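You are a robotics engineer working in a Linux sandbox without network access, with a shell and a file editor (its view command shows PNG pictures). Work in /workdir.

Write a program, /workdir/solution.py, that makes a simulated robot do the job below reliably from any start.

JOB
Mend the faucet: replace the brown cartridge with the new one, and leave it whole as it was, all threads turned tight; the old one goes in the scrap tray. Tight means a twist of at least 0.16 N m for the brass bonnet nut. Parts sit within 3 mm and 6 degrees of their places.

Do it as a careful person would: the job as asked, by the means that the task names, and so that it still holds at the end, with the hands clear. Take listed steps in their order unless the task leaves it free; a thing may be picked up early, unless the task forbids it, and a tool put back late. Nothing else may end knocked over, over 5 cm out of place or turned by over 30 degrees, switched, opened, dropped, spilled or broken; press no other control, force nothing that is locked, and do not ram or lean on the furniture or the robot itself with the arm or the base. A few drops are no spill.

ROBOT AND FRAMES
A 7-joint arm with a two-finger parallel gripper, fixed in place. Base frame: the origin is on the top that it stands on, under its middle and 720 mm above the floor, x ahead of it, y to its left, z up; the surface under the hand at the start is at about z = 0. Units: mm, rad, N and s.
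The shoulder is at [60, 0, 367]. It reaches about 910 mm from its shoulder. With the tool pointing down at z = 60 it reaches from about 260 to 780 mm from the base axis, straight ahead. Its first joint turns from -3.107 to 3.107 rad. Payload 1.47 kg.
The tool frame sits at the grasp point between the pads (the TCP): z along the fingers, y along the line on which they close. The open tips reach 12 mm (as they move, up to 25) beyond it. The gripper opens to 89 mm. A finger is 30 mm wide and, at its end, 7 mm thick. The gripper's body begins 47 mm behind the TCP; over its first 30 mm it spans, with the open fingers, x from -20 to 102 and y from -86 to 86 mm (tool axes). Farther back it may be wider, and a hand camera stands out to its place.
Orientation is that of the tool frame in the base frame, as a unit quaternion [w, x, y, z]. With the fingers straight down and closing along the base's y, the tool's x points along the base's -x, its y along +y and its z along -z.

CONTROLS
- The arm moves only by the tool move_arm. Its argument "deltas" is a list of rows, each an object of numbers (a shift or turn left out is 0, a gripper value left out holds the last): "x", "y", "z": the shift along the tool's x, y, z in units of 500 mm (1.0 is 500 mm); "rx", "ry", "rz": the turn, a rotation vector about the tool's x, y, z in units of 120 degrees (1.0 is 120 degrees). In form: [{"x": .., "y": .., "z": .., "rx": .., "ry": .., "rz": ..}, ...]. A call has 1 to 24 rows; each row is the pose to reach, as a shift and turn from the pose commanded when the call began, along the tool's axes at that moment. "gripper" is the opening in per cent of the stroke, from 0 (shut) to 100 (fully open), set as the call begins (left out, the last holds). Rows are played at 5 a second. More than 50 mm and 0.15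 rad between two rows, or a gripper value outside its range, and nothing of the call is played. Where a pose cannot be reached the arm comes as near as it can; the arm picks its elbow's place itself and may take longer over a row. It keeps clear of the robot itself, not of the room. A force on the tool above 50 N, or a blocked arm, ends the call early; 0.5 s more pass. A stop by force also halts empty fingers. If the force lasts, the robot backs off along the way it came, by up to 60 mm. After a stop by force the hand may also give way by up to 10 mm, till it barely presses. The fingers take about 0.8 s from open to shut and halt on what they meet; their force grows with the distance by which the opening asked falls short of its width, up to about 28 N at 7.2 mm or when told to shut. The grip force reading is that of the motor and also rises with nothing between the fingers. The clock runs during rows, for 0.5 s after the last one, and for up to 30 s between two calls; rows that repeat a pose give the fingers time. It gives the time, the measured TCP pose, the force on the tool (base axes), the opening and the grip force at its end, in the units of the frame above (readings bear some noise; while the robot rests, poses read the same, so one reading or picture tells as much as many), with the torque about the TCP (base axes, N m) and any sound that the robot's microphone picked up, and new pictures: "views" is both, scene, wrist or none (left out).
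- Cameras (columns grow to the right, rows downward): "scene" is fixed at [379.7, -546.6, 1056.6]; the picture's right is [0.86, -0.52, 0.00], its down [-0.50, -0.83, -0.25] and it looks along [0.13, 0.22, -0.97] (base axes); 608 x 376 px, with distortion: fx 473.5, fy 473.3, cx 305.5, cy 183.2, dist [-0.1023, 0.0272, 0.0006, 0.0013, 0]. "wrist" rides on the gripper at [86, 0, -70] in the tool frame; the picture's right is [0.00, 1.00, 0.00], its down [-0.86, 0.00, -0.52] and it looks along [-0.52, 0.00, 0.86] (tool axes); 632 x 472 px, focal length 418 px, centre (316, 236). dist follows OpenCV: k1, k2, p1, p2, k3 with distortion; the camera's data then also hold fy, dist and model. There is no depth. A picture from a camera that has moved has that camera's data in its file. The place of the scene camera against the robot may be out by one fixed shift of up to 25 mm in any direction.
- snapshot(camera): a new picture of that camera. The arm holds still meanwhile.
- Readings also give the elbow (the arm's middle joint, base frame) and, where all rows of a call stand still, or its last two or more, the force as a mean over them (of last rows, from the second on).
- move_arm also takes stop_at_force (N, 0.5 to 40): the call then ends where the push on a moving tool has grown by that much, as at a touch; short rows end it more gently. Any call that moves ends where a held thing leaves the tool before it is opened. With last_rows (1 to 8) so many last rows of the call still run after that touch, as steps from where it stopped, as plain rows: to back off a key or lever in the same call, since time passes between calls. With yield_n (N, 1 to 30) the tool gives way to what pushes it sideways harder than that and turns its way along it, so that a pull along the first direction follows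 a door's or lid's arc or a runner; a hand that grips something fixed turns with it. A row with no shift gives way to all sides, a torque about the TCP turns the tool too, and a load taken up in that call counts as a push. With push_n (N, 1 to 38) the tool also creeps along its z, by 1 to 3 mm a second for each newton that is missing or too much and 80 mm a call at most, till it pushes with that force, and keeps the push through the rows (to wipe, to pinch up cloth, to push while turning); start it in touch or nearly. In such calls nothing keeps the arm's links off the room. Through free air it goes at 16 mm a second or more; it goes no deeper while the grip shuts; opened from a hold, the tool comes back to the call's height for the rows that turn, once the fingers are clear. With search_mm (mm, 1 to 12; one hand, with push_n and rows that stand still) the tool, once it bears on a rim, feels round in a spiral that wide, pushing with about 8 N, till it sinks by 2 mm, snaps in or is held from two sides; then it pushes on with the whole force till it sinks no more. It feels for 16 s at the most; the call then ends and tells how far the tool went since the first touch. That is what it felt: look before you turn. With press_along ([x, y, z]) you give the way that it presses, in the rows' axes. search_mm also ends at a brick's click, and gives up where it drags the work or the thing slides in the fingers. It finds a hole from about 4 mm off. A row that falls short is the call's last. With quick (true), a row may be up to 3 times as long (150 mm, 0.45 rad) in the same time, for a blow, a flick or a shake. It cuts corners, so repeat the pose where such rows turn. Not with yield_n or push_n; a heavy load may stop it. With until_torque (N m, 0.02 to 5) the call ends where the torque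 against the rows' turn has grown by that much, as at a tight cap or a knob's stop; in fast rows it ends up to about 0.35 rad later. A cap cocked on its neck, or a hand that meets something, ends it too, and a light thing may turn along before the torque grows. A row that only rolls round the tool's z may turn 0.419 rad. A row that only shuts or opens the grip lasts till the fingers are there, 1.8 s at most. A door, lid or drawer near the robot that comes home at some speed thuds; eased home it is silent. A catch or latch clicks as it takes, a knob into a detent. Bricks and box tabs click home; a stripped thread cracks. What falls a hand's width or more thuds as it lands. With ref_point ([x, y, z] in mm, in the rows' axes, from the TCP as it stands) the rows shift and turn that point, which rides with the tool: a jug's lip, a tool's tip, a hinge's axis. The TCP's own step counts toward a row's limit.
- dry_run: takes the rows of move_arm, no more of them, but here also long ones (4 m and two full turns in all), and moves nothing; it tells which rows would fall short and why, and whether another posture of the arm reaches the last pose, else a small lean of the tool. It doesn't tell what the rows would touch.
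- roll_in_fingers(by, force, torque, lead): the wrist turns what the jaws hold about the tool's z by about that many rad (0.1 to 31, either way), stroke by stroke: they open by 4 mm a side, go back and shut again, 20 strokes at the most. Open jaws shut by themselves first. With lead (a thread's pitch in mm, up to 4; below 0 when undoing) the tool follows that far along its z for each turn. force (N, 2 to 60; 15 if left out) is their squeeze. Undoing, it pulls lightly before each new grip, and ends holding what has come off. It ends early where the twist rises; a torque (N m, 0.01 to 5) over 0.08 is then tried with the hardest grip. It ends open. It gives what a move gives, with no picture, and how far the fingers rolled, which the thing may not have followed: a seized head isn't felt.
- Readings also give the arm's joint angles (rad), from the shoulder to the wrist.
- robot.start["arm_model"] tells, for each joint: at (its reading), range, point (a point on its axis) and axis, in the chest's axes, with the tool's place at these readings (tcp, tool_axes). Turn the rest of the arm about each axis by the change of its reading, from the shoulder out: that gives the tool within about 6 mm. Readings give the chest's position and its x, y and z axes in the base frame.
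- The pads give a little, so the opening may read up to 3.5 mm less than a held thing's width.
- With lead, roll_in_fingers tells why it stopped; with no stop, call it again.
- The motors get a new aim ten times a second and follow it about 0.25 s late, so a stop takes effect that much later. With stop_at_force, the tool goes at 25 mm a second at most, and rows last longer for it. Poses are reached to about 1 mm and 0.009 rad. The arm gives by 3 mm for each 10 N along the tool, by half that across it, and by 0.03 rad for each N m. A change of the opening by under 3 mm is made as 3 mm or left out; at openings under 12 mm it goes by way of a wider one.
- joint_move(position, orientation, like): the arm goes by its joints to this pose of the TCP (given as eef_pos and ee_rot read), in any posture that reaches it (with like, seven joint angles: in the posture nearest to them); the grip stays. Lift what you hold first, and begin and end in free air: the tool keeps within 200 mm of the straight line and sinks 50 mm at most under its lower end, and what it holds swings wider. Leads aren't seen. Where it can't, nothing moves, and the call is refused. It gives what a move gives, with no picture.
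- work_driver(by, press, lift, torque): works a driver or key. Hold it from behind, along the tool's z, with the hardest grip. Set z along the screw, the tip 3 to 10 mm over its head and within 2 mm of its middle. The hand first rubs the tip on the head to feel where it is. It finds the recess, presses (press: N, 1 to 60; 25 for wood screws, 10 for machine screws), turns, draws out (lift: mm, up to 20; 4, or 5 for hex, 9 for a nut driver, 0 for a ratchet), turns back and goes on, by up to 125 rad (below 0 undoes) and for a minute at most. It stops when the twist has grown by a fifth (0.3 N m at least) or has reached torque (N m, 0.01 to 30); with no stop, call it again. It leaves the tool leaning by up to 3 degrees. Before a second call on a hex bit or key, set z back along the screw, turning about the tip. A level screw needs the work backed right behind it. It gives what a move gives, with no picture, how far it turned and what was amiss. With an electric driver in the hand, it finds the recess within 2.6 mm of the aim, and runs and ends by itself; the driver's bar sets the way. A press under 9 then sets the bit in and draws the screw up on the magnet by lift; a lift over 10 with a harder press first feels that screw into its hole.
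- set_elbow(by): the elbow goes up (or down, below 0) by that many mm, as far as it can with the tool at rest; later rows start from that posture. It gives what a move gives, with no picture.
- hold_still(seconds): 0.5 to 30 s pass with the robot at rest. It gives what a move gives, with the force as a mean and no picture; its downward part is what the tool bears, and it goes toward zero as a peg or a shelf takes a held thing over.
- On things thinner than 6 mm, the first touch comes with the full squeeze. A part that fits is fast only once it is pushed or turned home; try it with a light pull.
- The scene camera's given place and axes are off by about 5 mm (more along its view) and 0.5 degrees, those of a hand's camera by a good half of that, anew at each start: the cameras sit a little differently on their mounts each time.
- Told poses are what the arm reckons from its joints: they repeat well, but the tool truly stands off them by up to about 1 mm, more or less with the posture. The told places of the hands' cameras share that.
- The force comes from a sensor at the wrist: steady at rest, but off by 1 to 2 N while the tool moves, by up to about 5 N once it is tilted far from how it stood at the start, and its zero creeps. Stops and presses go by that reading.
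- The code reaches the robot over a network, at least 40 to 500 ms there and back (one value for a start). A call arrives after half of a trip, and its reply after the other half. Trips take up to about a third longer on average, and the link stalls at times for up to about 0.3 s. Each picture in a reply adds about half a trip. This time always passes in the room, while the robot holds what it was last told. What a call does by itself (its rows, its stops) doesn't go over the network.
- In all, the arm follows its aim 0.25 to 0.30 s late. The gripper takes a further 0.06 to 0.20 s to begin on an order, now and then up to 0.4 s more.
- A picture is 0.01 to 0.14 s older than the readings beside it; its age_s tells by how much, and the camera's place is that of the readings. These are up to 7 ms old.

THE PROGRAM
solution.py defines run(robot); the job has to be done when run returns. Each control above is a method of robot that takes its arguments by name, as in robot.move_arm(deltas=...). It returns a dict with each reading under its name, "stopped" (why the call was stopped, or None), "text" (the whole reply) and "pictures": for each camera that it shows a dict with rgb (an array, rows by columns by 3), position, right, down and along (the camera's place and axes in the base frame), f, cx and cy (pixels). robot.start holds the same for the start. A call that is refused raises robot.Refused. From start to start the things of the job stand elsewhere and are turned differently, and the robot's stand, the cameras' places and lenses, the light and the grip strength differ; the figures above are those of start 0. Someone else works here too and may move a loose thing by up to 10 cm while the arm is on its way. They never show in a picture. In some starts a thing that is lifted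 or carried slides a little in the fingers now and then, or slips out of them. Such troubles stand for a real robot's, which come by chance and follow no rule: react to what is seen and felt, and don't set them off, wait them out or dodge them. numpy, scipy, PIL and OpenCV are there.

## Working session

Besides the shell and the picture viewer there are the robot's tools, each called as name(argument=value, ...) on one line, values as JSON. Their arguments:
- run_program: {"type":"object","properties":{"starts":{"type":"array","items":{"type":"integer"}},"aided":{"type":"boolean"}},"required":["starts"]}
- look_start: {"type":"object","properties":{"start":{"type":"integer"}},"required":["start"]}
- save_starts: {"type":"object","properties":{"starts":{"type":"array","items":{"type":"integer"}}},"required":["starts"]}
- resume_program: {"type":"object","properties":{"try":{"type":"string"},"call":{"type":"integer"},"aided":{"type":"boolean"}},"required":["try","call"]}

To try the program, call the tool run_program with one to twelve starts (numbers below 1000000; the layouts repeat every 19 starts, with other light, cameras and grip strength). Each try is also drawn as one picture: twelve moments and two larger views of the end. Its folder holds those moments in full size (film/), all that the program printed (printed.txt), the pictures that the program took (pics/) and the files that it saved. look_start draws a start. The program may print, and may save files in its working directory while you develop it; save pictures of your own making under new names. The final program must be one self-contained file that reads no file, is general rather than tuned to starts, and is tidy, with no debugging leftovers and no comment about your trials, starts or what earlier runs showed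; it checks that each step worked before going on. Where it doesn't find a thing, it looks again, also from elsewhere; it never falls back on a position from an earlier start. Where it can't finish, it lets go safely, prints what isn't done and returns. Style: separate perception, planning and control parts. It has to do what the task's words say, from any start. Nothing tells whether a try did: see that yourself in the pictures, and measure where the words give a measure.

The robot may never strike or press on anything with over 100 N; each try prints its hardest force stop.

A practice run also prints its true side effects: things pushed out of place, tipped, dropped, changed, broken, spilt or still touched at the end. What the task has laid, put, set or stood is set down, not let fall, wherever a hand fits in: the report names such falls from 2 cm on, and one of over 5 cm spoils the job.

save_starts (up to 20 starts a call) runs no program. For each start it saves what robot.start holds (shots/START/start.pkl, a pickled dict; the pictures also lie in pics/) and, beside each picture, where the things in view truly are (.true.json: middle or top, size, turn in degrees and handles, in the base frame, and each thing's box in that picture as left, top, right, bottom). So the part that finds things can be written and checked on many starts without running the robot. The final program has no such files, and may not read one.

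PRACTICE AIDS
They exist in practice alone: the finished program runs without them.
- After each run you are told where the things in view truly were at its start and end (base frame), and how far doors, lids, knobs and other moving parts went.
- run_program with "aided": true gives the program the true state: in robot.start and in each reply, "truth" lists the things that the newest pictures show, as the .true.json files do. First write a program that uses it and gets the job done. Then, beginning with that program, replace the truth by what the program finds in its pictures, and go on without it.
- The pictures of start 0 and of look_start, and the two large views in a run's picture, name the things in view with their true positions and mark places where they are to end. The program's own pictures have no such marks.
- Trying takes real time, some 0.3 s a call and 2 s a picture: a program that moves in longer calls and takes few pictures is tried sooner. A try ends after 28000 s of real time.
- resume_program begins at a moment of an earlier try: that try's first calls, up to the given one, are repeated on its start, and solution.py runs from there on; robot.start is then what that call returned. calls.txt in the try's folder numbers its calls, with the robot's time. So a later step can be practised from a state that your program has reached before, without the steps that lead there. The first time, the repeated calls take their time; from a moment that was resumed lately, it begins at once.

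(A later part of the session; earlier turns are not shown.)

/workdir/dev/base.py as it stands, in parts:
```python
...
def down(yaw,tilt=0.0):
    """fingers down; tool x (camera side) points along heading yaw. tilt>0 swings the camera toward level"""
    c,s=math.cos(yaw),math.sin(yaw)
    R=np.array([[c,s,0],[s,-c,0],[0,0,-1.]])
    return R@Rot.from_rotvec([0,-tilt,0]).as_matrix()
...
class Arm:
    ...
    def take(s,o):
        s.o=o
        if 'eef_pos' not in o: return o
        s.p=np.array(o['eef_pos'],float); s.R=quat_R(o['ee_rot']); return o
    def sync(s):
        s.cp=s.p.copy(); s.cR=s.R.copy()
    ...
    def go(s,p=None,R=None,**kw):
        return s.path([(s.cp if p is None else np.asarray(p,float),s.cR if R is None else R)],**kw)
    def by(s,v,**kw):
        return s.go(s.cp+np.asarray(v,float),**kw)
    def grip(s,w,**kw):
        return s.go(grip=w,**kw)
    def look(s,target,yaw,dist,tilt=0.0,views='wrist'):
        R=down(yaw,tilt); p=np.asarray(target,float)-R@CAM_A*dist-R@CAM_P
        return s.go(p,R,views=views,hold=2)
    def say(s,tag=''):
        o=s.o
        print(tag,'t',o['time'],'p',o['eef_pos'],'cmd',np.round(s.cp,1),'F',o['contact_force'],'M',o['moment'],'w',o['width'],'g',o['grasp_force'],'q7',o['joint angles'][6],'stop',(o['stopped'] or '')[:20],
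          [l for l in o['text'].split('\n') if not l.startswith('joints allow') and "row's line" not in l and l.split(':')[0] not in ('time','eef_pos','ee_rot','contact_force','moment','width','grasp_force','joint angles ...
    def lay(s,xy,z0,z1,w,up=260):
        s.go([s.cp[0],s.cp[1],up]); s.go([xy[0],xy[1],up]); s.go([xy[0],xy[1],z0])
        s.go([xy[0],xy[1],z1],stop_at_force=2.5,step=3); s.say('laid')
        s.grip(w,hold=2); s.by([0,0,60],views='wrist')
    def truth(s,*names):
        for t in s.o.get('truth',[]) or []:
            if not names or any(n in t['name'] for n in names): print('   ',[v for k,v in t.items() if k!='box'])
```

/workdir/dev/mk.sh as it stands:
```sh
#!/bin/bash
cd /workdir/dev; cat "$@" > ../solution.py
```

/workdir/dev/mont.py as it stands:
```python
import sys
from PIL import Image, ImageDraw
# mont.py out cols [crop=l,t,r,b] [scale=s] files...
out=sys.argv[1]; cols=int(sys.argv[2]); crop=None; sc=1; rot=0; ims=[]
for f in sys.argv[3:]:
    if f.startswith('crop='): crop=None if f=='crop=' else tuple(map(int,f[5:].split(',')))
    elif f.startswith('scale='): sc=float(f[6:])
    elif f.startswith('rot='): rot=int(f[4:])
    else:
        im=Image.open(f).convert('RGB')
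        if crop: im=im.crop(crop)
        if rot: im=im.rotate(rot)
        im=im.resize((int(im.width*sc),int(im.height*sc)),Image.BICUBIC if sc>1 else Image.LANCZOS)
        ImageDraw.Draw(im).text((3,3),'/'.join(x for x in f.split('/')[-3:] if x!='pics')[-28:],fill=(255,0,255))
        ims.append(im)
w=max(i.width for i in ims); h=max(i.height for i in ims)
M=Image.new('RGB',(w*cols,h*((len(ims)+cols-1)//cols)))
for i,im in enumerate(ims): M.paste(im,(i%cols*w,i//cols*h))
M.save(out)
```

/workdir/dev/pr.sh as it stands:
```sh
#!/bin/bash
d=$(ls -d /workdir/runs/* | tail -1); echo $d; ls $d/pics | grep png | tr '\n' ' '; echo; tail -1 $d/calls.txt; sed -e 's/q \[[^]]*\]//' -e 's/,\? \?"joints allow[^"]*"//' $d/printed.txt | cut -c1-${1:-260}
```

resume_program(try="006_start0", call=56, aided=true)

```text
start 0: the program ran to its end; ended at 212 s after 8 calls; force stops 0; side effects: fa nut is still touched; picture: runs/007_start0/film.png
truly, at the start (base frame, mm): faucet body middle [355.0, -315.0, 62.0], turned 0.0 degrees; new cartridge middle [752.0, -188.0, 52.0], turned 130.0 degrees; chrome faucet lever middle [355.0, -318.0, 169.0], turned 0.0 degrees; chrome dome cover middle [355.0, -288.0, 127.0], turned 0.0 degrees; scrap tray top [598.0, -380.0, 16.0], turned -83.0 degrees
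truly, at the end (base frame, mm): faucet body middle [355.0, -315.0, 62.0], turned 0.0 degrees; new cartridge middle [752.0, -188.0, 52.0], turned 130.0 degrees; white thrust washer middle [355.0, -288.0, 134.0], turned 0.0 degrees; red limit ring middle [110.0, -221.0, 16.0], turned 0.0 degrees; chrome faucet lever middle [110.0, -359.0, 24.0], turned 0.0 degrees; brass bonnet nut middle [354.0, -287.0, 213.0], turned -119.0 degrees; chrome dome cover middle [200.0, -401.0, 40.0], turned 0.0 degrees; brown cartridge middle [355.0, -287.0, 135.0], turned 0.0 degrees; scrap tray top [598.0, -380.0, 16.0], turned -83.0 degrees; faucet parts board middle [442.0, -305.0, 6.0], turned -1.0 degrees; leaflet middle [457.0, -31.0, 133.0], turned 2.0 degrees; scrap tray middle [598.0, -380.0, 25.0], turned -83.0 degrees
roll t 154.7 p [354.7, -287.7, 142.4] cmd [ 354.7 -287.7  142.4] F [-0.2, 0.3, 0.1] M [-0.05, -0.04, -0.01] w 63.1 g 0.1 q7 -2.169 stop  ['mean force: [-0.13, 0.18, 0.17]', 'fingers rolled: -6.283', 'strokes: 3']
[0.003, 0.711, 0.703, -0.001]
    ['brass bonnet nut', [355.0, -288.0, 125.0], [42.0, 42.0, 37.0], 1.0, 0, [106.0, 143.0]]
roll t 190.0 p [354.9, -287.2, 144.2] cmd [ 354.9 -287.2  144.2] F [0.0, 0.2, 0.2] M [-0.03, -0.01, -0.01] w 63.1 g 0.1 q7 -2.19 stop  ['mean force: [0.01, 0.16, 0.21]', 'fingers rolled: -6.283', 'strokes: 3']
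[0.003, 0.711, 0.703, 0.003]
    ['brass bonnet nut', [355.0, -288.0, 126.0], [42.0, 42.0, 37.0], 1.0, 0, [108.0, 145.0]]
roll t 209.0 p [355.1, -287.2, 150.2] cmd [ 355.1 -287.2  150.2] F [-0.1, 0.3, -0.7] M [-0.05, -0.04, 0.0] w 42.0 g 27.1 q7 -3.06 stop it has come off its  ['fingers rolled: -4.189', 'strokes: 2', 'stopped: it has come off its thread and is still held']
[0.001, 0.263, 0.965, -0.001]
    ['brass bonnet nut', [355.0, -287.0, 132.0], [42.0, 42.0, 37.0], -119.0, 1, [113.0, 151.0]]
lift t 210.7 p [355.1, -287.1, 155.3] cmd [ 355.1 -287.2  155.2] F [-0.2, 0.2, -0.7] M [-0.03, -0.03, 0.0] w 42.0 g 27.7 q7 -3.063 stop  ['mean force: [-0.16, 0.15, -0.66]']
lift t 211.8 p [354.4, -286.8, 230.5] cmd [ 355.1 -287.2  230.2] F [-0.2, 0.0, -0.6] M [-0.02, -0.02, 0.01] w 42.0 g 27.5 q7 -2.993 stop  []
    ['new cartridge', [752.0, -188.0, 52.0], [25.0, 25.0, 79.0], 130.0, 0, [12.0, 91.0]]
    ['white thrust washer', [355.0, -288.0, 134.0], [29.0, 29.0, 5.0], 0.0, 0, [131.0, 136.0]]
    ['brass bonnet nut', [354.0, -287.0, 212.0], [42.0, 42.0, 37.0], -119.0, 1, [193.0, 231.0]]
    ['brown cartridge', [355.0, -287.0, 135.0], [25.0, 25.0, 79.0], 0.0, 0, [95.0, 174.0]]
```

```bash
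cd /workdir/dev; cat > e6.py <<'EOF'
def run(robot):
    a=Arm(robot)
    Y=-np.pi/2
    a.go([355,-288,260],down(Y+2.5)); a.go(R=down(Y),views='wrist'); a.say('x')
    a.lay([200,-300],58,35,60); a.truth('nut')
    a.go([200,-300,260],grip=45); a.go([355,-288,260]); a.go([355,-288,215],views='wrist'); a.truth('wash','cartr')
    a.go([355,-288,156.5],hold=2,views='wrist'); a.say('at washer')
    a.grip(0,views='wrist'); a.say('grip')
    a.by([0,0,5],hold=2,step=2); a.say('lift')
    a.by([0,0,50],views='wrist'); a.say('lift'); a.truth('cartr','wash')
    a.lay([190,-200],48,30,45); a.truth('wash')
    a.go([190,-200,260],grip=45); a.go([355,-288,260]); a.go([355,-288,215],views='wrist'); a.truth('wash','cartr')
    a.go([355,-288,141],hold=2,views='wrist'); a.say('at cart')
    a.grip(0,views='wrist'); a.say('grip')
    for i in range(6):
        a.by([0,0,2],hold=3); a.say('pull')
    a.by([0,0,50],views='wrist'); a.say('lift'); a.truth('cartr')
    a.lay([598,-380],75,45,45); a.truth('cartr')
    a.go([598,-380,260],grip=45); a.go([355,-288,260]); a.go([355,-288,200],views='wrist'); a.truth('body')
    a.look([355,-288,110],Y,190,-0.54)
    a.go([355,-288,260],down(Y))
EOF
./mk.sh base.py e6.py
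```

```text
(no output)
```

resume_program(try="007_start0", call=64, aided=true)

```text
start 0: the program ran to its end; ended at 279 s after 44 calls; force stops 0; side effects: none; picture: runs/008_start0/film.png
truly, at the start (base frame, mm): faucet body middle [355.0, -315.0, 62.0], turned 0.0 degrees; new cartridge middle [752.0, -188.0, 52.0], turned 130.0 degrees; chrome faucet lever middle [355.0, -318.0, 169.0], turned 0.0 degrees; chrome dome cover middle [355.0, -288.0, 127.0], turned 0.0 degrees; scrap tray top [598.0, -380.0, 16.0], turned -83.0 degrees
truly, at the end (base frame, mm): faucet body middle [355.0, -315.0, 62.0], turned 0.0 degrees; new cartridge middle [752.0, -188.0, 52.0], turned 130.0 degrees; white thrust washer middle [191.0, -199.0, 15.0], turned 0.0 degrees; red limit ring middle [110.0, -221.0, 16.0], turned 0.0 degrees; chrome faucet lever middle [110.0, -359.0, 24.0], turned 0.0 degrees; brass bonnet nut middle [201.0, -300.0, 31.0], turned 2.0 degrees; chrome dome cover middle [200.0, -401.0, 40.0], turned 0.0 degrees; brown cartridge middle [599.0, -379.0, 56.0], turned 0.0 degrees; scrap tray top [598.0, -380.0, 16.0], turned -83.0 degrees; faucet parts board middle [442.0, -305.0, 6.0], turned -1.0 degrees; leaflet middle [457.0, -31.0, 133.0], turned 2.0 degrees; scrap tray middle [598.0, -380.0, 25.0], turned -83.0 degrees
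 28.8 g 27.9 q7 1.58 stop stopped in row 6: th []
    ['white thrust washer', [191.0, -199.0, 15.0], [29.0, 29.0, 5.0], 0.0, 0, [12.0, 17.0]]
    ['new cartridge', [752.0, -188.0, 52.0], [25.0, 25.0, 79.0], 130.0, 0, [12.0, 91.0]]
    ['white thrust washer', [191.0, -199.0, 15.0], [29.0, 29.0, 5.0], 0.0, 0, [12.0, 17.0]]
    ['brown cartridge', [355.0, -287.0, 135.0], [25.0, 25.0, 79.0], 0.0, 0, [95.0, 174.0]]
at cart t 250.7 p [356.0, -288.2, 140.8] cmd [ 355. -288.  141.] F [0.0, 0.2, 0.2] M [-0.04, -0.01, 0.0] w 44.9 g 0.2 q7 1.682 stop  ['mean force: [0.19, -0.04, -0.32]']
grip t 252.5 p [355.6, -288.4, 140.8] cmd [ 355. -288.  141.] F [-1.8, 0.4, 0.5] M [-0.05, 0.06, -0.03] w 24.8 g 27.8 q7 1.682 stop  ['mean force: [-1.18, 0.23, 0.39]']
pull t 254.1 p [355.6, -288.3, 140.9] cmd [ 355. -288.  143.] F [0.6, -0.2, -5.8] M [-0.06, 0.0, 0.0] w 24.8 g 27.8 q7 1.681 stop  ['mean force: [0.73, -0.41, -5.32]']
pull t 255.5 p [355.5, -288.3, 142.7] cmd [ 355. -288.  145.] F [-0.2, 0.5, -7.1] M [-0.04, -0.01, 0.0] w 24.8 g 28.6 q7 1.681 stop  ['mean force: [0.02, 0.26, -7.1]']
pull t 256.9 p [355.3, -288.1, 145.3] cmd [ 355. -288.  147.] F [0.3, 0.1, -6.9] M [-0.04, -0.01, -0.02] w 24.8 g 27.3 q7 1.679 stop  ['mean force: [0.3, 0.16, -6.96]']
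pull t 258.3 p [355.9, -288.9, 151.4] cmd [ 355. -288.  149.] F [-0.8, 0.8, -1.8] M [-0.04, 0.07, -0.01] w 24.8 g 27.9 q7 1.676 stop  ['mean force: [-0.76, 0.63, -4.34]']
pull t 259.8 p [355.8, -288.8, 151.8] cmd [ 355. -288.  151.] F [0.2, 0.1, -5.1] M [-0.04, 0.02, 0.0] w 24.8 g 28.1 q7 1.674 stop  ['mean force: [0.32, -0.02, -5.0]']
pull t 261.2 p [355.7, -288.4, 155.5] cmd [ 355. -288.  153.] F [0.0, 0.2, -0.1] M [-0.04, -0.01, 0.0] w 24.8 g 27.9 q7 1.674 stop  ['mean force: [-0.05, 0.24, -0.67]']
lift t 262.2 p [355.7, -288.2, 203.2] cmd [ 355. -288.  203.] F [0.1, 0.1, -0.2] M [-0.01, 0.0, 0.0] w 24.8 g 28.1 q7 1.649 stop  []
    ['new cartridge', [752.0, -188.0, 52.0], [25.0, 25.0, 79.0], 130.0, 0, [12.0, 91.0]]
    ['brown cartridge', [355.0, -287.0, 197.0], [25.0, 25.0, 79.0], 0.0, 0, [157.0, 236.0]]
laid t 268.6 p [598.8, -380.3, 61.9] cmd [ 598.  -380.    61.9] F [-0.1, 0.2, 1.0] M [0.0, -0.02, 0.0] w 24.8 g 27.9 q7 1.473 stop stopped in row 7: th []
    ['new cartridge', [752.0, -188.0, 52.0], [25.0, 25.0, 79.0], 130.0, 0, [12.0, 91.0]]
    ['brown cartridge', [599.0, -379.0, 56.0], [25.0, 25.0, 79.0], 0.0, 0, [16.0, 95.0]]
    ['faucet body', [355.0, -315.0, 62.0], [150.0, 185.0, 99.0], 0.0, 0, [12.0, 111.0]]
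```

```bash
/workdir/dev/pr.sh 420| head -22
```

```text
/workdir/runs/008_start0
088_wrist.png 090_wrist.png 097_wrist.png 100_wrist.png 101_wrist.png 103_wrist.png 105_wrist.png 111_wrist.png 115_wrist.png 116_wrist.png 117_wrist.png 125_wrist.png 131_wrist.png 135_wrist.png 136_wrist.png 
108 279.0 s move_arm
x t 219.2 p [355.6, -288.8, 259.7] cmd [ 355. -288.  260.] F [0.2, 0.3, -0.7] M [-0.04, 0.02, 0.01] w 42.0 g 27.5 q7 1.019 stop  []
laid t 224.7 p [201.3, -300.0, 48.8] cmd [ 200.  -300.    48.8] F [-0.1, 0.4, 0.4] M [-0.02, 0.03, 0.02] w 42.0 g 28.2 q7 1.433 stop stopped in row 5: th []
    ['brass bonnet nut', [201.0, -300.0, 31.0], [42.0, 42.0, 37.0], 2.0, 0, [12.0, 49.0]]
    ['new cartridge', [752.0, -188.0, 52.0], [25.0, 25.0, 79.0], 130.0, 0, [12.0, 91.0]]
    ['white thrust washer', [355.0, -288.0, 134.0], [29.0, 29.0, 5.0], 0.0, 0, [131.0, 136.0]]
    ['brown cartridge', [355.0, -287.0, 135.0], [25.0, 25.0, 79.0], 0.0, 0, [95.0, 174.0]]
at washer t 232.4 p [355.6, -288.2, 156.6] cmd [ 355.  -288.   156.5] F [0.0, 0.2, 0.3] M [-0.02, -0.03, 0.0] w 45.1 g 0.1 q7 1.482 stop  ['mean force: [0.25, -0.04, -0.2]']
grip t 234.2 p [355.6, -288.3, 156.7] cmd [ 355.  -288.   156.5] F [0.1, 0.2, 0.5] M [-0.03, 0.0, 0.01] w 28.8 g 28.4 q7 1.482 stop  ['mean force: [-0.02, 0.15, 0.41]']
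lift t 235.8 p [355.8, -288.1, 161.5] cmd [ 355.  -288.   161.5] F [0.1, 0.2, 0.2] M [-0.04, 0.01, 0.0] w 28.8 g 28.0 q7 1.475 stop  ['mean force: [0.08, 0.15, 0.23]']
lift t 236.9 p [355.7, -288.1, 212.6] cmd [ 355.  -288.   211.5] F [0.3, 0.0, 0.2] M [-0.01, 0.04, -0.02] w 28.8 g 27.8 q7 1.417 stop  []
    ['new cartridge', [752.0, -188.0, 52.0], [25.0, 25.0, 79.0], 130.0, 0, [12.0, 91.0]]
    ['white thrust washer', [355.0, -287.0, 189.0], [29.0, 29.0, 5.0], 0.0, 0, [187.0, 192.0]]
    ['brown cartridge', [355.0, -287.0, 135.0], [25.0, 25.0, 79.0], 0.0, 0, [95.0, 174.0]]
laid t 242.8 p [191.4, -200.1, 37.6] cmd [ 190.  -200.    37.6] F [0.0, 0.2, 0.7] M [-0.03, -0.02, -0.01] w 28.8 g 27.9 q7 1.58 stop stopped in row 6: th []
    ['white thrust washer', [191.0, -199.0, 15.0], [29.0, 29.0, 5.0], 0.0, 0, [12.0, 17.0]]
    ['new cartridge', [752.0, -188.0, 52.0], [25.0, 25.0, 79.0], 130.0, 0, [12.0, 91.0]]
    ['white thrust washer', [191.0, -199.0, 15.0], [29.0, 29.0, 5.0], 0.0, 0, [12.0, 17.0]]
    ['brown cartridge', [355.0, -287.0, 135.0], [25.0, 25.0, 79.0], 0.0, 0, [95.0, 174.0]]
at cart t 250.7 p [356.0, -288.2, 140.8] cmd [ 355. -288.  141.] F [0.0, 0.2, 0.2] M [-0.04, -0.01, 0.0] w 44.9 g 0.2 q7 1.682 stop  ['mean force: [0.19, -0.04, -0.32]']
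```

```bash
cd /workdir/runs/008_start0; P=pics; python ../../dev/mont.py /tmp/a.png 4 crop=196,156,436,396 scale=1.7 $P/090_wrist.png $P/097_wrist.png $P/100_wrist.png $P/105_wrist.png $P/111_wrist.png $P/115_wrist.png $P/125_wrist.png $P/131_wrist.png crop=196,116,436,356 $P/135_wrist.png $P/136_wrist.png crop=196,156,436,396 ../006_start0/pics/057_wrist.png ../006_start0/pics/064_wrist.png
```

```text
(no output)
```

View /tmp/a.png

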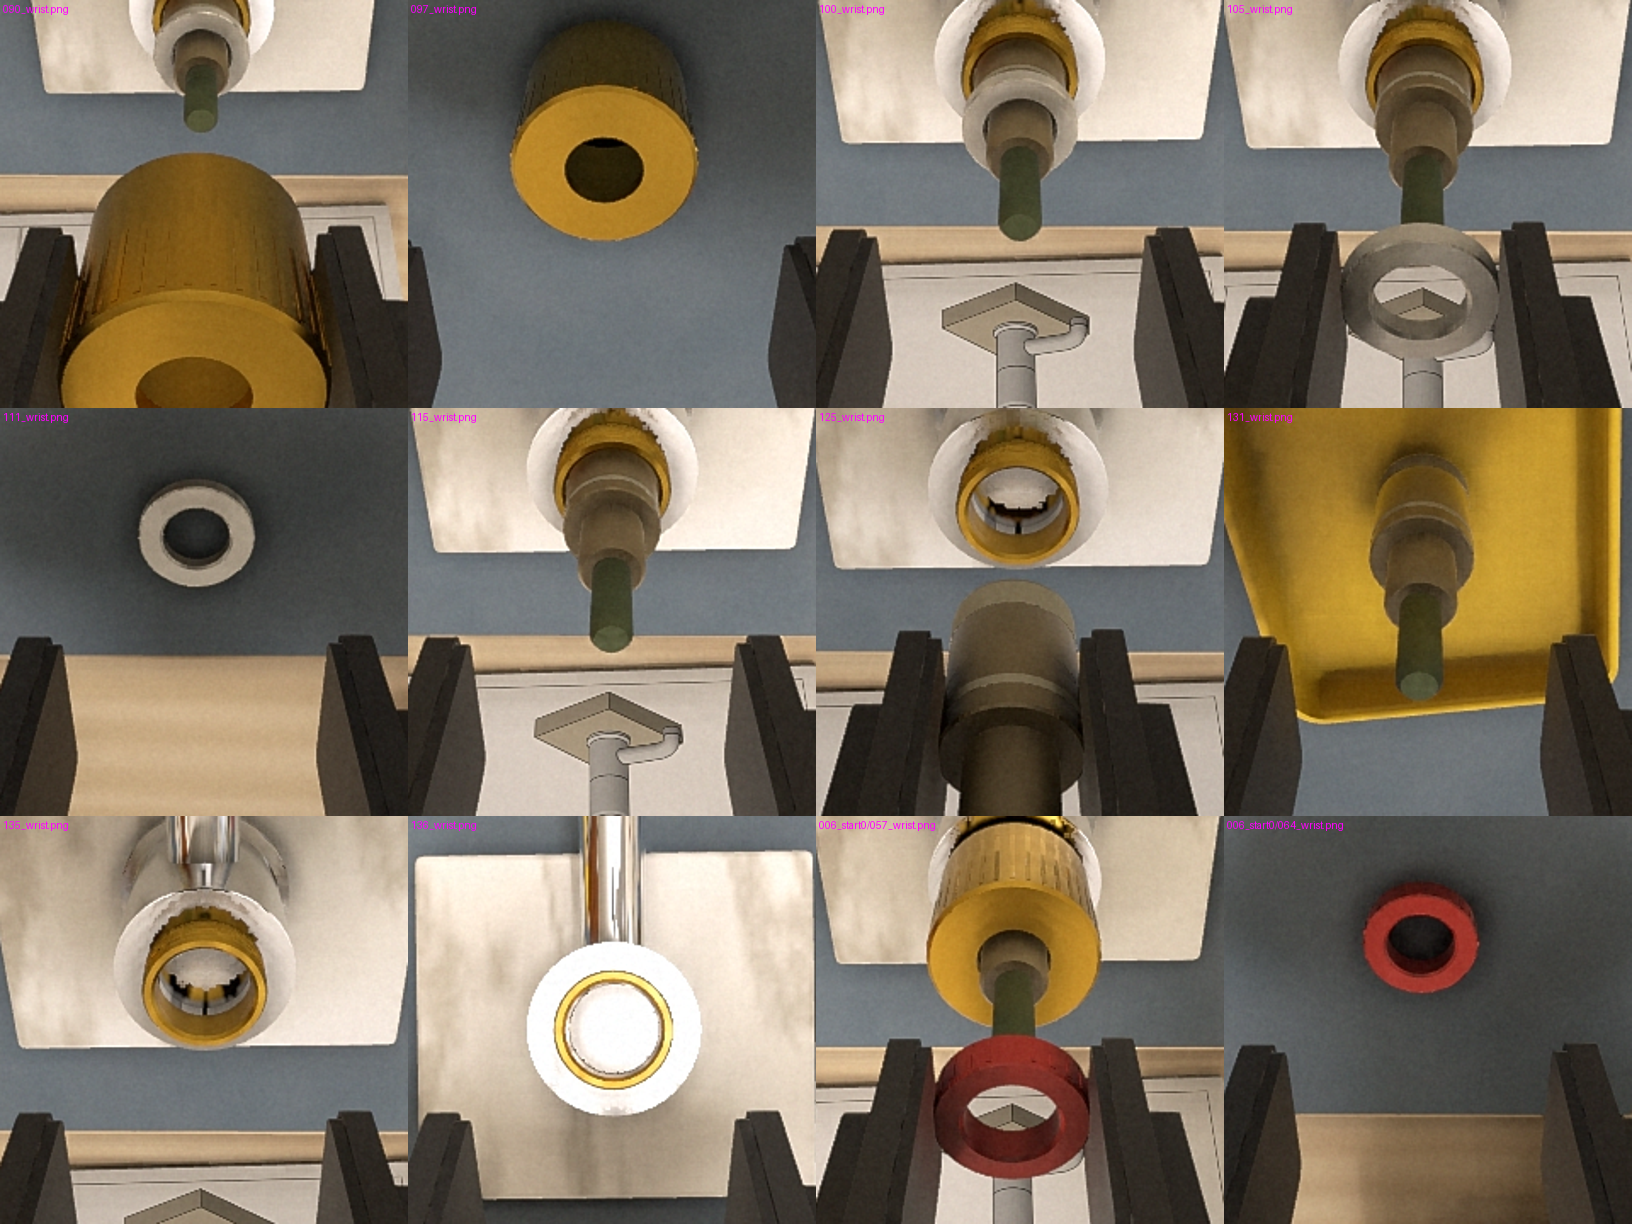

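```bash
cd /workdir/dev; cat > e7.py <<'EOF'
def run(robot):
    a=Arm(robot)
    Y=-np.pi/2
    C=[355,-287.6]
    def to(xy,z,**k):
        a.go([xy[0],xy[1],z],hold=1,**k)
        e=np.array([xy[0],xy[1],z])-a.p
        a.by(e,hold=1); a.cp=np.array([xy[0],xy[1],z],float)
    def pick(xy,z,w):
        a.go([a.cp[0],a.cp[1],260],grip=w); a.go([xy[0],xy[1],260 if xy[0]<600 else 200]); to(xy,z+20); a.by([0,0,-20],hold=1)
        a.grip(0); a.say('grip'); a.by([0,0,100]); a.go([a.cp[0]-(50 if xy[0]>600 else 0),a.cp[1],260]); a.go([C[0],C[1],260],views='wrist')
    def down_to(z,f):
        a.go([a.cp[0],a.cp[1],z],stop_at_force=f,step=3); a.say('down')
    pick([752,-188],58,45); a.truth('new')
    to(C,162,views='wrist'); down_to(135,3); down_to(135,8); down_to(130,15); down_to(130,10)
    a.take(robot.snapshot(camera='wrist')); a.truth('new')
    a.grip(45,hold=2); a.by([0,0,70],views='wrist'); a.truth('new')
    pick([191,-199.5],37.8,45); a.truth('wash')
    to(C,205); down_to(150,3);  a.grip(45,hold=2); a.by([0,0,60],views='wrist'); a.truth('wash')
    pick([201,-300],48.8,60); a.truth('nut')
    to(C,215); a.go(R=down(Y+2),hold=1); down_to(135,3); a.take(robot.snapshot(camera='wrist')); a.truth('nut')
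    for i in range(6):
        a.take(robot.roll_in_fingers(by=6.28,force=30,lead=1.5,torque=0.3)); a.sync(); a.say('roll'); st=a.o['stopped']
        a.take(robot.snapshot(camera='wrist')); a.truth('nut')
        if st: break
EOF
./mk.sh base.py e7.py
```

```text
(no output)
```

resume_program(try="008_start0", call=108, aided=true)

```text
start 0: the program ran to its end; ended at 504 s after 59 calls; force stops 0; side effects: none; picture: runs/009_start0/film.png
truly, at the start (base frame, mm): faucet body middle [355.0, -315.0, 62.0], turned 0.0 degrees; new cartridge middle [752.0, -188.0, 52.0], turned 130.0 degrees; chrome faucet lever middle [355.0, -318.0, 169.0], turned 0.0 degrees; chrome dome cover middle [355.0, -288.0, 127.0], turned 0.0 degrees; scrap tray top [598.0, -380.0, 16.0], turned -83.0 degrees
truly, at the end (base frame, mm): faucet body middle [355.0, -316.0, 62.0], turned 0.0 degrees; new cartridge middle [356.0, -288.0, 135.0], turned 126.0 degrees; white thrust washer middle [355.0, -288.0, 134.0], turned -66.0 degrees; red limit ring middle [110.0, -221.0, 16.0], turned 0.0 degrees; chrome faucet lever middle [110.0, -359.0, 24.0], turned 0.0 degrees; brass bonnet nut middle [355.0, -288.0, 122.0], turned 70.0 degrees; chrome dome cover middle [200.0, -401.0, 40.0], turned 0.0 degrees; brown cartridge middle [599.0, -379.0, 56.0], turned 0.0 degrees; scrap tray top [598.0, -380.0, 16.0], turned -83.0 degrees; faucet parts board middle [442.0, -305.0, 6.0], turned -1.0 degrees; leaflet middle [457.0, -31.0, 133.0], turned 2.0 degrees; scrap tray middle [598.0, -380.0, 25.0], turned -83.0 degrees
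ite thrust washer', [355.0, -288.0, 140.0], [29.0, 29.0, 5.0], 0.0, 0, [137.0, 142.0]]
grip t 332.0 p [201.3, -299.3, 48.6] cmd [ 201.  -300.    48.8] F [-0.2, 0.2, 0.5] M [-0.03, -0.03, 0.0] w 42.0 g 28.0 q7 1.415 stop  ['mean force: [-0.08, 0.28, 0.47]']
    ['brass bonnet nut', [356.0, -288.0, 242.0], [42.0, 42.0, 37.0], 2.0, 0, [223.0, 261.0]]
down t 347.9 p [355.4, -287.9, 145.7] cmd [ 355.  -287.6  145.7] F [-0.5, 0.3, 0.6] M [-0.04, -0.01, 0.02] w 42.0 g 27.6 q7 -0.291 stop stopped in row 5: th []
    ['brass bonnet nut', [356.0, -288.0, 128.0], [42.0, 42.0, 37.0], 115.0, 1, [109.0, 147.0]]
roll t 378.7 p [354.4, -288.1, 145.7] cmd [ 354.4 -288.1  145.7] F [-0.1, 0.0, 0.1] M [0.0, -0.03, 0.01] w 63.1 g 0.1 q7 -0.665 stop  ['mean force: [-0.01, 0.08, 0.12]', 'fingers rolled: 6.283', 'strokes: 4']
    ['brass bonnet nut', [355.0, -288.0, 128.0], [42.0, 42.0, 37.0], 115.0, 0, [109.0, 146.0]]
roll t 399.4 p [355.2, -287.7, 145.9] cmd [ 355.2 -287.7  145.9] F [0.0, 0.1, 0.2] M [-0.02, 0.0, 0.01] w 63.1 g 0.1 q7 1.977 stop  ['mean force: [-0.05, 0.08, 0.31]', 'fingers rolled: 6.283', 'strokes: 3']
    ['brass bonnet nut', [355.0, -288.0, 127.0], [42.0, 42.0, 37.0], 115.0, 0, [109.0, 146.0]]
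roll t 428.3 p [355.2, -287.8, 144.2] cmd [ 355.2 -287.8  144.2] F [0.0, 0.1, 0.1] M [-0.01, 0.0, -0.01] w 63.1 g 0.1 q7 1.892 stop  ['mean force: [0.12, 0.08, -0.31]', 'fingers rolled: 6.283', 'strokes: 3']
    ['brass bonnet nut', [355.0, -288.0, 125.0], [42.0, 42.0, 37.0], 116.0, 0, [106.0, 144.0]]
roll t 457.5 p [354.7, -288.0, 142.5] cmd [ 354.7 -288.   142.5] F [0.1, 0.2, 0.2] M [-0.03, 0.01, 0.02] w 63.1 g 0.1 q7 1.843 stop  ['mean force: [0.04, 0.28, 0.25]', 'fingers rolled: 6.283', 'strokes: 3']
    ['brass bonnet nut', [355.0, -288.0, 123.0], [42.0, 42.0, 37.0], 117.0, 0, [105.0, 142.0]]
roll t 488.1 p [355.0, -288.2, 141.8] cmd [ 355.  -288.2  141.8] F [0.1, 0.5, 0.3] M [-0.09, 0.0, 0.0] w 63.1 g 0.1 q7 1.703 stop  ['mean force: [-0.02, 0.37, 0.2]', 'fingers rolled: 6.283', 'strokes: 4']
    ['brass bonnet nut', [355.0, -288.0, 122.0], [42.0, 42.0, 37.0], 117.0, 0, [103.0, 141.0]]
roll t 503.9 p [355.2, -288.0, 141.7] cmd [ 355.2 -288.   141.7] F [0.1, 0.2, 0.4] M [-0.05, 0.01, 0.01] w 63.1 g 0.0 q7 1.628 stop the twist at the wri ['mean force: [0.07, 0.44, 0.41]', 'fingers rolled: 0.82', 'strokes: 2', 'stopped: the twist at the wrist rose to the torque asked for']
    ['brass bonnet nut', [355.0, -288.0, 122.0], [42.0, 42.0, 37.0], 70.0, 0, [103.0, 140.0]]
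```

```bash
/workdir/dev/pr.sh 420| head -18
```

```text
/workdir/runs/009_start0
148_wrist.png 150_wrist.png 156_wrist.png 158_wrist.png 168_wrist.png 173_wrist.png 183_wrist.png 190_wrist.png 193_wrist.png 196_wrist.png 199_wrist.png 202_wrist.png 205_wrist.png 207_wrist.png 
167 504.0 s snapshot
grip t 287.5 p [752.1, -188.9, 58.6] cmd [ 752. -188.   58.] F [-0.1, 0.1, 0.2] M [-0.01, -0.01, 0.0] w 24.8 g 27.4 q7 1.553 stop  ['mean force: [-0.06, 0.15, 0.23]']
    ['new cartridge', [355.0, -286.0, 255.0], [25.0, 25.0, 79.0], 130.0, 0, [215.0, 294.0]]
down t 296.6 p [355.3, -288.8, 154.0] cmd [ 355.  -287.6  154. ] F [0.2, -0.2, 0.8] M [-0.03, 0.01, -0.01] w 24.8 g 28.2 q7 1.665 stop stopped in row 5: th []
down t 297.8 p [355.7, -288.9, 152.7] cmd [ 355.  -287.6  152.7] F [0.3, -0.2, -0.7] M [-0.04, 0.02, 0.0] w 24.8 g 27.5 q7 1.665 stop stopped in row 3: th []
down t 299.6 p [355.7, -289.1, 148.1] cmd [ 355.  -287.6  148.1] F [0.0, -0.1, 0.3] M [-0.1, 0.12, 0.05] w 24.8 g 27.4 q7 1.665 stop stopped in row 6: th []
down t 300.9 p [355.6, -289.0, 148.1] cmd [ 355.  -287.6  148.1] F [0.3, -0.2, 0.9] M [-0.07, 0.08, 0.06] w 24.8 g 27.8 q7 1.665 stop stopped in row 4: th []
    ['new cartridge', [356.0, -288.0, 141.0], [25.0, 25.0, 79.0], 130.0, 0, [102.0, 181.0]]
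    ['new cartridge', [356.0, -288.0, 141.0], [25.0, 25.0, 79.0], 130.0, 0, [102.0, 181.0]]
grip t 311.1 p [191.6, -199.2, 38.0] cmd [ 191.  -199.5   37.8] F [0.0, 0.3, 0.3] M [-0.06, 0.0, 0.0] w 28.8 g 28.1 q7 1.548 stop  ['mean force: [-0.04, 0.24, 0.39]']
    ['white thrust washer', [356.0, -288.0, 237.0], [29.0, 29.0, 5.0], 0.0, 0, [234.0, 239.0]]
down t 321.4 p [355.7, -287.9, 163.2] cmd [ 355.  -287.6  163.2] F [-0.1, 0.6, 0.8] M [-0.05, -0.02, 0.01] w 28.8 g 27.8 q7 1.663 stop stopped in row 17: t []
    ['white thrust washer', [355.0, -288.0, 140.0], [29.0, 29.0, 5.0], 0.0, 0, [137.0, 142.0]]
grip t 332.0 p [201.3, -299.3, 48.6] cmd [ 201.  -300.    48.8] F [-0.2, 0.2, 0.5] M [-0.03, -0.03, 0.0] w 42.0 g 28.0 q7 1.415 stop  ['mean force: [-0.08, 0.28, 0.47]']
    ['brass bonnet nut', [356.0, -288.0, 242.0], [42.0, 42.0, 37.0], 2.0, 0, [223.0, 261.0]]
down t 347.9 p [355.4, -287.9, 145.7] cmd [ 355.  -287.6  145.7] F [-0.5, 0.3, 0.6] M [-0.04, -0.01, 0.02] w 42.0 g 27.6 q7 -0.291 stop stopped in row 5: th []
```

```bash
cd /workdir/dev; cat > e8.py <<'EOF'
def run(robot):
    a=Arm(robot)
    Y=-np.pi/2
    C=[355,-287.8]
    def to(xy,z,**k):
        a.go([xy[0],xy[1],z],hold=1,**k)
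        e=np.array([xy[0],xy[1],z])-a.p
        a.by(e,hold=1); a.cp=np.array([xy[0],xy[1],z],float)
    def pick(xy,z,w):
        a.go([a.cp[0],a.cp[1],260],grip=w); a.go([xy[0],xy[1],260],down(Y)); to(xy,z+40); a.by([0,0,-40],hold=1)
        a.grip(0); a.say('grip'); a.by([0,0,100]); a.go([a.cp[0],a.cp[1],260]); a.go([C[0],C[1],260],views='wrist')
    def down_to(z,f):
        a.go([a.cp[0],a.cp[1],z],stop_at_force=f,step=3); a.say('down')
    pick([110,-220.8],38.6,45); a.truth('ring')
    to(C,205); down_to(160,3);  a.grip(45,hold=2); a.by([0,0,60],views='wrist'); a.truth('ring')
    pick([200,-401],61.7,75); a.truth('dome')
    to(C,230); down_to(140,3); a.take(robot.snapshot(camera='wrist')); a.truth('dome')
    for f in (5,10,15,20):
        a.go(push_n=f,hold=7); a.say('push')
    a.grip(75,hold=2); a.by([0,0,70],views='wrist'); a.truth('dome')
    pick([109.7,-329.6],38.9,60); a.truth('lever')
    to(C,208); down_to(180,3); a.take(robot.snapshot(camera='wrist')); a.truth('lever')
    for f in (5,10,15,20):
        a.go(push_n=f,hold=7); a.say('push')
    a.grip(75,hold=2); a.by([0,0,70],views='wrist'); a.truth('lever')
EOF
./mk.sh base.py e8.py
```

```text
(no output)
```

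resume_program(try="009_start0", call=167, aided=true)

```text
start 0: the program ran to its end; ended at 592 s after 53 calls; force stops 0; side effects: none; picture: runs/010_start0/film.png
truly, at the start (base frame, mm): faucet body middle [355.0, -315.0, 62.0], turned 0.0 degrees; new cartridge middle [752.0, -188.0, 52.0], turned 130.0 degrees; chrome faucet lever middle [355.0, -318.0, 169.0], turned 0.0 degrees; chrome dome cover middle [355.0, -288.0, 127.0], turned 0.0 degrees; scrap tray top [598.0, -380.0, 16.0], turned -83.0 degrees
truly, at the end (base frame, mm): faucet body middle [355.0, -316.0, 62.0], turned 0.0 degrees; chrome faucet lever middle [356.0, -319.0, 170.0], turned 0.0 degrees; chrome dome cover middle [355.0, -288.0, 127.0], turned 1.0 degrees; brown cartridge middle [599.0, -379.0, 56.0], turned 0.0 degrees; scrap tray top [598.0, -380.0, 16.0], turned -83.0 degrees; faucet parts board middle [442.0, -305.0, 6.0], turned -1.0 degrees; leaflet middle [457.0, -31.0, 133.0], turned 2.0 degrees; scrap tray middle [598.0, -380.0, 25.0], turned -83.0 degrees
.9 g 27.4 q7 1.087 stop  ['mean force: [-0.12, 0.37, 0.47]']
    ['chrome dome cover', [355.0, -288.0, 239.0], [50.0, 50.0, 56.0], 0.0, 0, [211.0, 267.0]]
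down t 548.2 p [355.0, -287.7, 149.5] cmd [ 355.  -287.8  149.5] F [-0.1, 0.6, 1.4] M [-0.05, -0.04, 0.01] w 49.9 g 27.8 q7 1.187 stop stopped in row 9: th []
    ['chrome dome cover', [355.0, -288.0, 129.0], [50.0, 50.0, 56.0], 0.0, 0, [100.0, 157.0]]
push t 550.6 p [354.9, -287.7, 149.4] cmd [ 354.9 -287.7  149.4] F [0.2, 0.3, 3.7] M [-0.03, -0.07, 0.01] w 49.9 g 28.2 q7 1.187 stop  ['mean force: [-0.31, 0.78, 4.25]']
push t 552.8 p [355.4, -287.7, 149.2] cmd [ 355.4 -287.7  149.2] F [-1.5, 1.8, 9.4] M [0.01, 0.01, 0.01] w 49.9 g 28.1 q7 1.19 stop  ['mean force: [-1.8, 2.06, 9.56]']
push t 555.0 p [355.8, -288.0, 149.1] cmd [ 355.8 -288.   149.1] F [-3.0, 3.0, 14.6] M [0.03, 0.08, 0.02] w 49.9 g 27.7 q7 1.194 stop  ['mean force: [-2.99, 2.92, 14.35]']
push t 557.2 p [355.1, -288.3, 144.1] cmd [ 355.1 -288.3  144.1] F [-3.4, 3.1, 15.6] M [0.0, 0.04, -0.01] w 49.9 g 27.9 q7 1.21 stop  ['mean force: [-4.59, 3.79, 16.75]', 'heard: snap']
    ['chrome dome cover', [355.0, -288.0, 127.0], [50.0, 50.0, 56.0], 1.0, 0, [99.0, 156.0]]
grip t 568.6 p [109.5, -329.1, 38.0] cmd [ 109.7 -329.6   38.9] F [-0.1, 0.4, 0.4] M [-0.05, 0.0, 0.01] w 31.9 g 28.1 q7 1.134 stop  ['mean force: [-0.12, 0.37, 0.65]']
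    ['chrome faucet lever', [354.0, -317.0, 245.0], [32.0, 91.0, 23.0], 0.0, 0, [234.0, 257.0]]
down t 578.5 p [355.3, -288.2, 186.0] cmd [ 355.  -287.8  186. ] F [1.1, -0.3, 0.8] M [-0.05, -0.05, 0.01] w 31.9 g 28.0 q7 0.621 stop stopped in row 10: t []
    ['chrome faucet lever', [355.0, -318.0, 172.0], [32.0, 91.0, 23.0], 0.0, 0, [160.0, 183.0]]
push t 580.8 p [355.1, -288.2, 185.8] cmd [ 355.1 -288.2  185.8] F [1.1, 0.0, 3.5] M [-0.05, -0.06, 0.03] w 31.9 g 27.7 q7 0.621 stop  ['mean force: [0.56, 0.38, 4.18]']
push t 583.0 p [355.8, -289.2, 185.9] cmd [ 355.8 -289.2  185.9] F [-0.3, 1.4, 9.4] M [-0.03, -0.02, 0.01] w 31.9 g 27.6 q7 0.613 stop  ['mean force: [-0.45, 1.61, 9.09]']
push t 585.2 p [356.1, -289.4, 185.8] cmd [ 356.1 -289.4  185.8] F [-2.0, 2.0, 14.6] M [0.01, 0.02, 0.02] w 31.9 g 28.3 q7 0.611 stop  ['mean force: [-2.11, 2.11, 14.04]']
push t 587.5 p [356.5, -290.0, 181.4] cmd [ 356.5 -290.   181.4] F [-2.4, 2.1, 15.7] M [0.01, 0.05, 0.01] w 31.9 g 28.3 q7 0.586 stop  ['mean force: [-2.87, 2.69, 16.94]']
    ['chrome faucet lever', [356.0, -319.0, 170.0], [32.0, 91.0, 23.0], 0.0, 4, [155.0, 184.0]]
```

```bash
/workdir/dev/pr.sh 420| head -16
```

```text
/workdir/runs/010_start0
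209_wrist.png 219_wrist.png 224_wrist.png 233_wrist.png 239_wrist.png 245_wrist.png 254_wrist.png 259_wrist.png 265_wrist.png 
220 591.9 s move_arm
grip t 512.5 p [109.9, -220.4, 38.6] cmd [ 110.  -220.8   38.6] F [-0.1, 0.5, 0.7] M [-0.07, 0.0, 0.0] w 28.1 g 28.4 q7 1.319 stop  ['mean force: [-0.03, 0.39, 0.55]']
    ['red limit ring', [355.0, -288.0, 237.0], [28.0, 28.0, 8.0], 0.0, 0, [233.0, 241.0]]
down t 522.6 p [355.5, -288.2, 166.6] cmd [ 355.  -287.8  166.6] F [-0.2, 0.4, 0.8] M [-0.06, -0.03, 0.0] w 28.1 g 27.9 q7 1.189 stop stopped in row 15: t []
    ['red limit ring', [355.0, -289.0, 144.0], [28.0, 28.0, 8.0], 0.0, 0, [140.0, 148.0]]
grip t 535.2 p [199.9, -400.4, 61.6] cmd [ 200.  -401.    61.7] F [-0.2, 0.3, 0.3] M [-0.06, -0.03, 0.01] w 49.9 g 27.4 q7 1.087 stop  ['mean force: [-0.12, 0.37, 0.47]']
    ['chrome dome cover', [355.0, -288.0, 239.0], [50.0, 50.0, 56.0], 0.0, 0, [211.0, 267.0]]
down t 548.2 p [355.0, -287.7, 149.5] cmd [ 355.  -287.8  149.5] F [-0.1, 0.6, 1.4] M [-0.05, -0.04, 0.01] w 49.9 g 27.8 q7 1.187 stop stopped in row 9: th []
    ['chrome dome cover', [355.0, -288.0, 129.0], [50.0, 50.0, 56.0], 0.0, 0, [100.0, 157.0]]
push t 550.6 p [354.9, -287.7, 149.4] cmd [ 354.9 -287.7  149.4] F [0.2, 0.3, 3.7] M [-0.03, -0.07, 0.01] w 49.9 g 28.2 q7 1.187 stop  ['mean force: [-0.31, 0.78, 4.25]']
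push t 552.8 p [355.4, -287.7, 149.2] cmd [ 355.4 -287.7  149.2] F [-1.5, 1.8, 9.4] M [0.01, 0.01, 0.01] w 49.9 g 28.1 q7 1.19 stop  ['mean force: [-1.8, 2.06, 9.56]']
push t 555.0 p [355.8, -288.0, 149.1] cmd [ 355.8 -288.   149.1] F [-3.0, 3.0, 14.6] M [0.03, 0.08, 0.02] w 49.9 g 27.7 q7 1.194 stop  ['mean force: [-2.99, 2.92, 14.35]']
push t 557.2 p [355.1, -288.3, 144.1] cmd [ 355.1 -288.3  144.1] F [-3.4, 3.1, 15.6] M [0.0, 0.04, -0.01] w 49.9 g 27.9 q7 1.21 stop  ['mean force: [-4.59, 3.79, 16.75]', 'heard: snap']
    ['chrome dome cover', [355.0, -288.0, 127.0], [50.0, 50.0, 56.0], 1.0, 0, [99.0, 156.0]]
```

```bash
cd /workdir/dev; cat > e9.py <<'EOF'
def run(robot):
    a=Arm(robot)
    Y=-np.pi/2
    a.go([355.3,-288,220],down(Y),grip=50); a.go([355.3,-288,186],hold=2); a.grip(0); a.say('grip')
    for i in range(5):
        a.by([0,0,1.0],hold=3); a.say('pull')
    a.by([0,0,-12],stop_at_force=3,step=2); a.say('down')
    for i in range(4):
        a.by([0,0,1.0],hold=3); a.say('pull')
    a.by([0,0,-12],stop_at_force=3,step=2); a.say('down')
    a.grip(50,hold=2); a.by([0,0,60],views='wrist'); a.truth('lever')
    a.grip(0); a.by([0,0,-60],stop_at_force=3,step=3); a.say('top')
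    a.go(push_n=25,hold=10); a.say('push')
    a.by([0,0,40],views='wrist'); a.truth('lever')
    a.go([355.3,-288,240],down(Y),grip=50); a.go([355.3,-288,186],hold=2); a.grip(0); a.say('grip')
    for i in range(4):
        a.by([0,0,1.0],hold=3); a.say('pull')
    a.by([0,0,-12],stop_at_force=3,step=2); a.say('down')
    a.grip(50,hold=2); a.by([0,0,60],views='wrist'); a.truth('lever')
    a.go([220,-260,250],down(-np.pi),grip=0); a.go([220,-260,120]); a.go([262,-260,45],down(-np.pi,-0.0))
    a.by([10,0,0],stop_at_force=3,step=2); a.say('side')
    for i in range(6):
        a.by([1.0,0,0],hold=3); a.say('shove')
    a.by([-30,0,0]); a.by([0,0,200],views='wrist'); a.truth('body')
EOF
./mk.sh base.py e9.py
```

```text
(no output)
```

resume_program(try="010_start0", call=220, aided=true)

```text
start 0: the program ran to its end; ended at 656 s after 42 calls; force stops 0; side effects: none; picture: runs/011_start0/film.png
truly, at the start (base frame, mm): faucet body middle [355.0, -315.0, 62.0], turned 0.0 degrees; new cartridge middle [752.0, -188.0, 52.0], turned 130.0 degrees; chrome faucet lever middle [355.0, -318.0, 169.0], turned 0.0 degrees; chrome dome cover middle [355.0, -288.0, 127.0], turned 0.0 degrees; scrap tray top [598.0, -380.0, 16.0], turned -83.0 degrees
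truly, at the end (base frame, mm): faucet body middle [355.0, -316.0, 62.0], turned 0.0 degrees; chrome faucet lever middle [355.0, -319.0, 170.0], turned 1.0 degrees; chrome dome cover middle [355.0, -288.0, 127.0], turned 0.0 degrees; brown cartridge middle [599.0, -379.0, 56.0], turned 0.0 degrees; scrap tray top [599.0, -380.0, 16.0], turned -83.0 degrees; faucet parts board middle [442.0, -305.0, 6.0], turned -1.0 degrees; leaflet middle [457.0, -31.0, 133.0], turned 2.0 degrees; scrap tray middle [599.0, -380.0, 25.0], turned -83.0 degrees
1, 7.65, 24.06]']
    ['chrome faucet lever', [356.0, -319.0, 170.0], [32.0, 91.0, 23.0], 0.0, 4, [155.0, 184.0]]
grip t 627.8 p [354.4, -287.3, 179.0] cmd [ 355.3 -288.   186. ] F [-1.3, 1.8, 4.1] M [-0.07, 0.0, 0.01] w 31.6 g 27.9 q7 0.59 stop  ['mean force: [-0.62, 0.89, 1.9]']
pull t 629.2 p [354.4, -287.3, 179.1] cmd [ 355.3 -288.   187. ] F [-0.3, 0.4, 0.8] M [-0.06, -0.02, 0.01] w 31.6 g 28.2 q7 0.592 stop  ['mean force: [-0.23, 0.46, 0.87]']
pull t 630.6 p [354.4, -287.2, 179.9] cmd [ 355.3 -288.   188. ] F [-0.2, 0.4, -0.4] M [-0.07, -0.03, 0.0] w 31.6 g 28.0 q7 0.595 stop  ['mean force: [-0.04, 0.34, -0.46]']
pull t 632.0 p [354.1, -287.1, 181.0] cmd [ 355.3 -288.   189. ] F [0.0, 0.2, -0.4] M [-0.05, -0.03, 0.0] w 31.6 g 27.8 q7 0.602 stop  ['mean force: [-0.04, 0.27, -0.44]']
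pull t 633.4 p [354.4, -287.0, 181.8] cmd [ 355.3 -288.   190. ] F [0.0, 0.1, -0.5] M [-0.04, -0.04, 0.02] w 31.6 g 28.3 q7 0.607 stop  ['mean force: [0.02, 0.16, -0.49]']
down t 634.7 p [354.5, -287.2, 179.1] cmd [ 355.3 -288.   179.1] F [-0.4, 0.4, 0.8] M [-0.08, -0.04, 0.02] w 31.6 g 28.3 q7 0.592 stop stopped in row 4: th []
    ['chrome faucet lever', [355.0, -319.0, 170.0], [32.0, 91.0, 23.0], 1.0, 4, [155.0, 185.0]]
side t 644.9 p [264.7, -260.2, 44.8] cmd [ 264.7 -260.    45. ] F [-0.5, 0.3, 0.1] M [-0.09, -0.03, 0.02] w 0.0 g 22.8 q7 1.532 stop stopped in row 4: th []
shove t 646.3 p [264.7, -260.2, 44.8] cmd [ 265.7 -260.    45. ] F [-2.8, -0.6, 1.2] M [-0.06, 0.0, 0.02] w 0.0 g 22.8 q7 1.539 stop  ['mean force: [-2.85, -0.5, 1.23]']
shove t 647.7 p [264.8, -260.2, 44.8] cmd [ 266.7 -260.    45. ] F [-4.3, 0.3, 2.2] M [-0.07, -0.01, 0.04] w 0.0 g 22.9 q7 1.545 stop  ['mean force: [-3.93, 0.08, 2.05]']
shove t 649.1 p [264.8, -260.1, 44.8] cmd [ 267.7 -260.    45. ] F [-4.9, -1.2, 2.1] M [-0.07, 0.04, 0.02] w 0.0 g 22.5 q7 1.548 stop  ['mean force: [-5.01, -1.16, 2.04]']
shove t 650.5 p [264.9, -260.1, 44.8] cmd [ 268.7 -260.    45. ] F [-6.3, -0.4, 3.1] M [-0.08, 0.02, 0.05] w 0.0 g 23.1 q7 1.552 stop  ['mean force: [-6.26, -0.48, 2.94]']
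shove t 651.9 p [265.0, -260.1, 44.8] cmd [ 269.7 -260.    45. ] F [-8.2, -1.1, 3.8] M [-0.07, 0.07, 0.04] w 0.0 g 22.7 q7 1.559 stop  ['mean force: [-8.17, -0.92, 3.73]']
shove t 653.4 p [265.1, -260.0, 44.8] cmd [ 270.7 -260.    45. ] F [-9.3, -0.3, 4.5] M [-0.06, 0.08, 0.07] w 0.0 g 22.4 q7 1.562 stop  ['mean force: [-9.46, -0.27, 4.59]']
    ['faucet body', [355.0, -316.0, 62.0], [150.0, 185.0, 99.0], 0.0, 0, [12.0, 111.0]]
```

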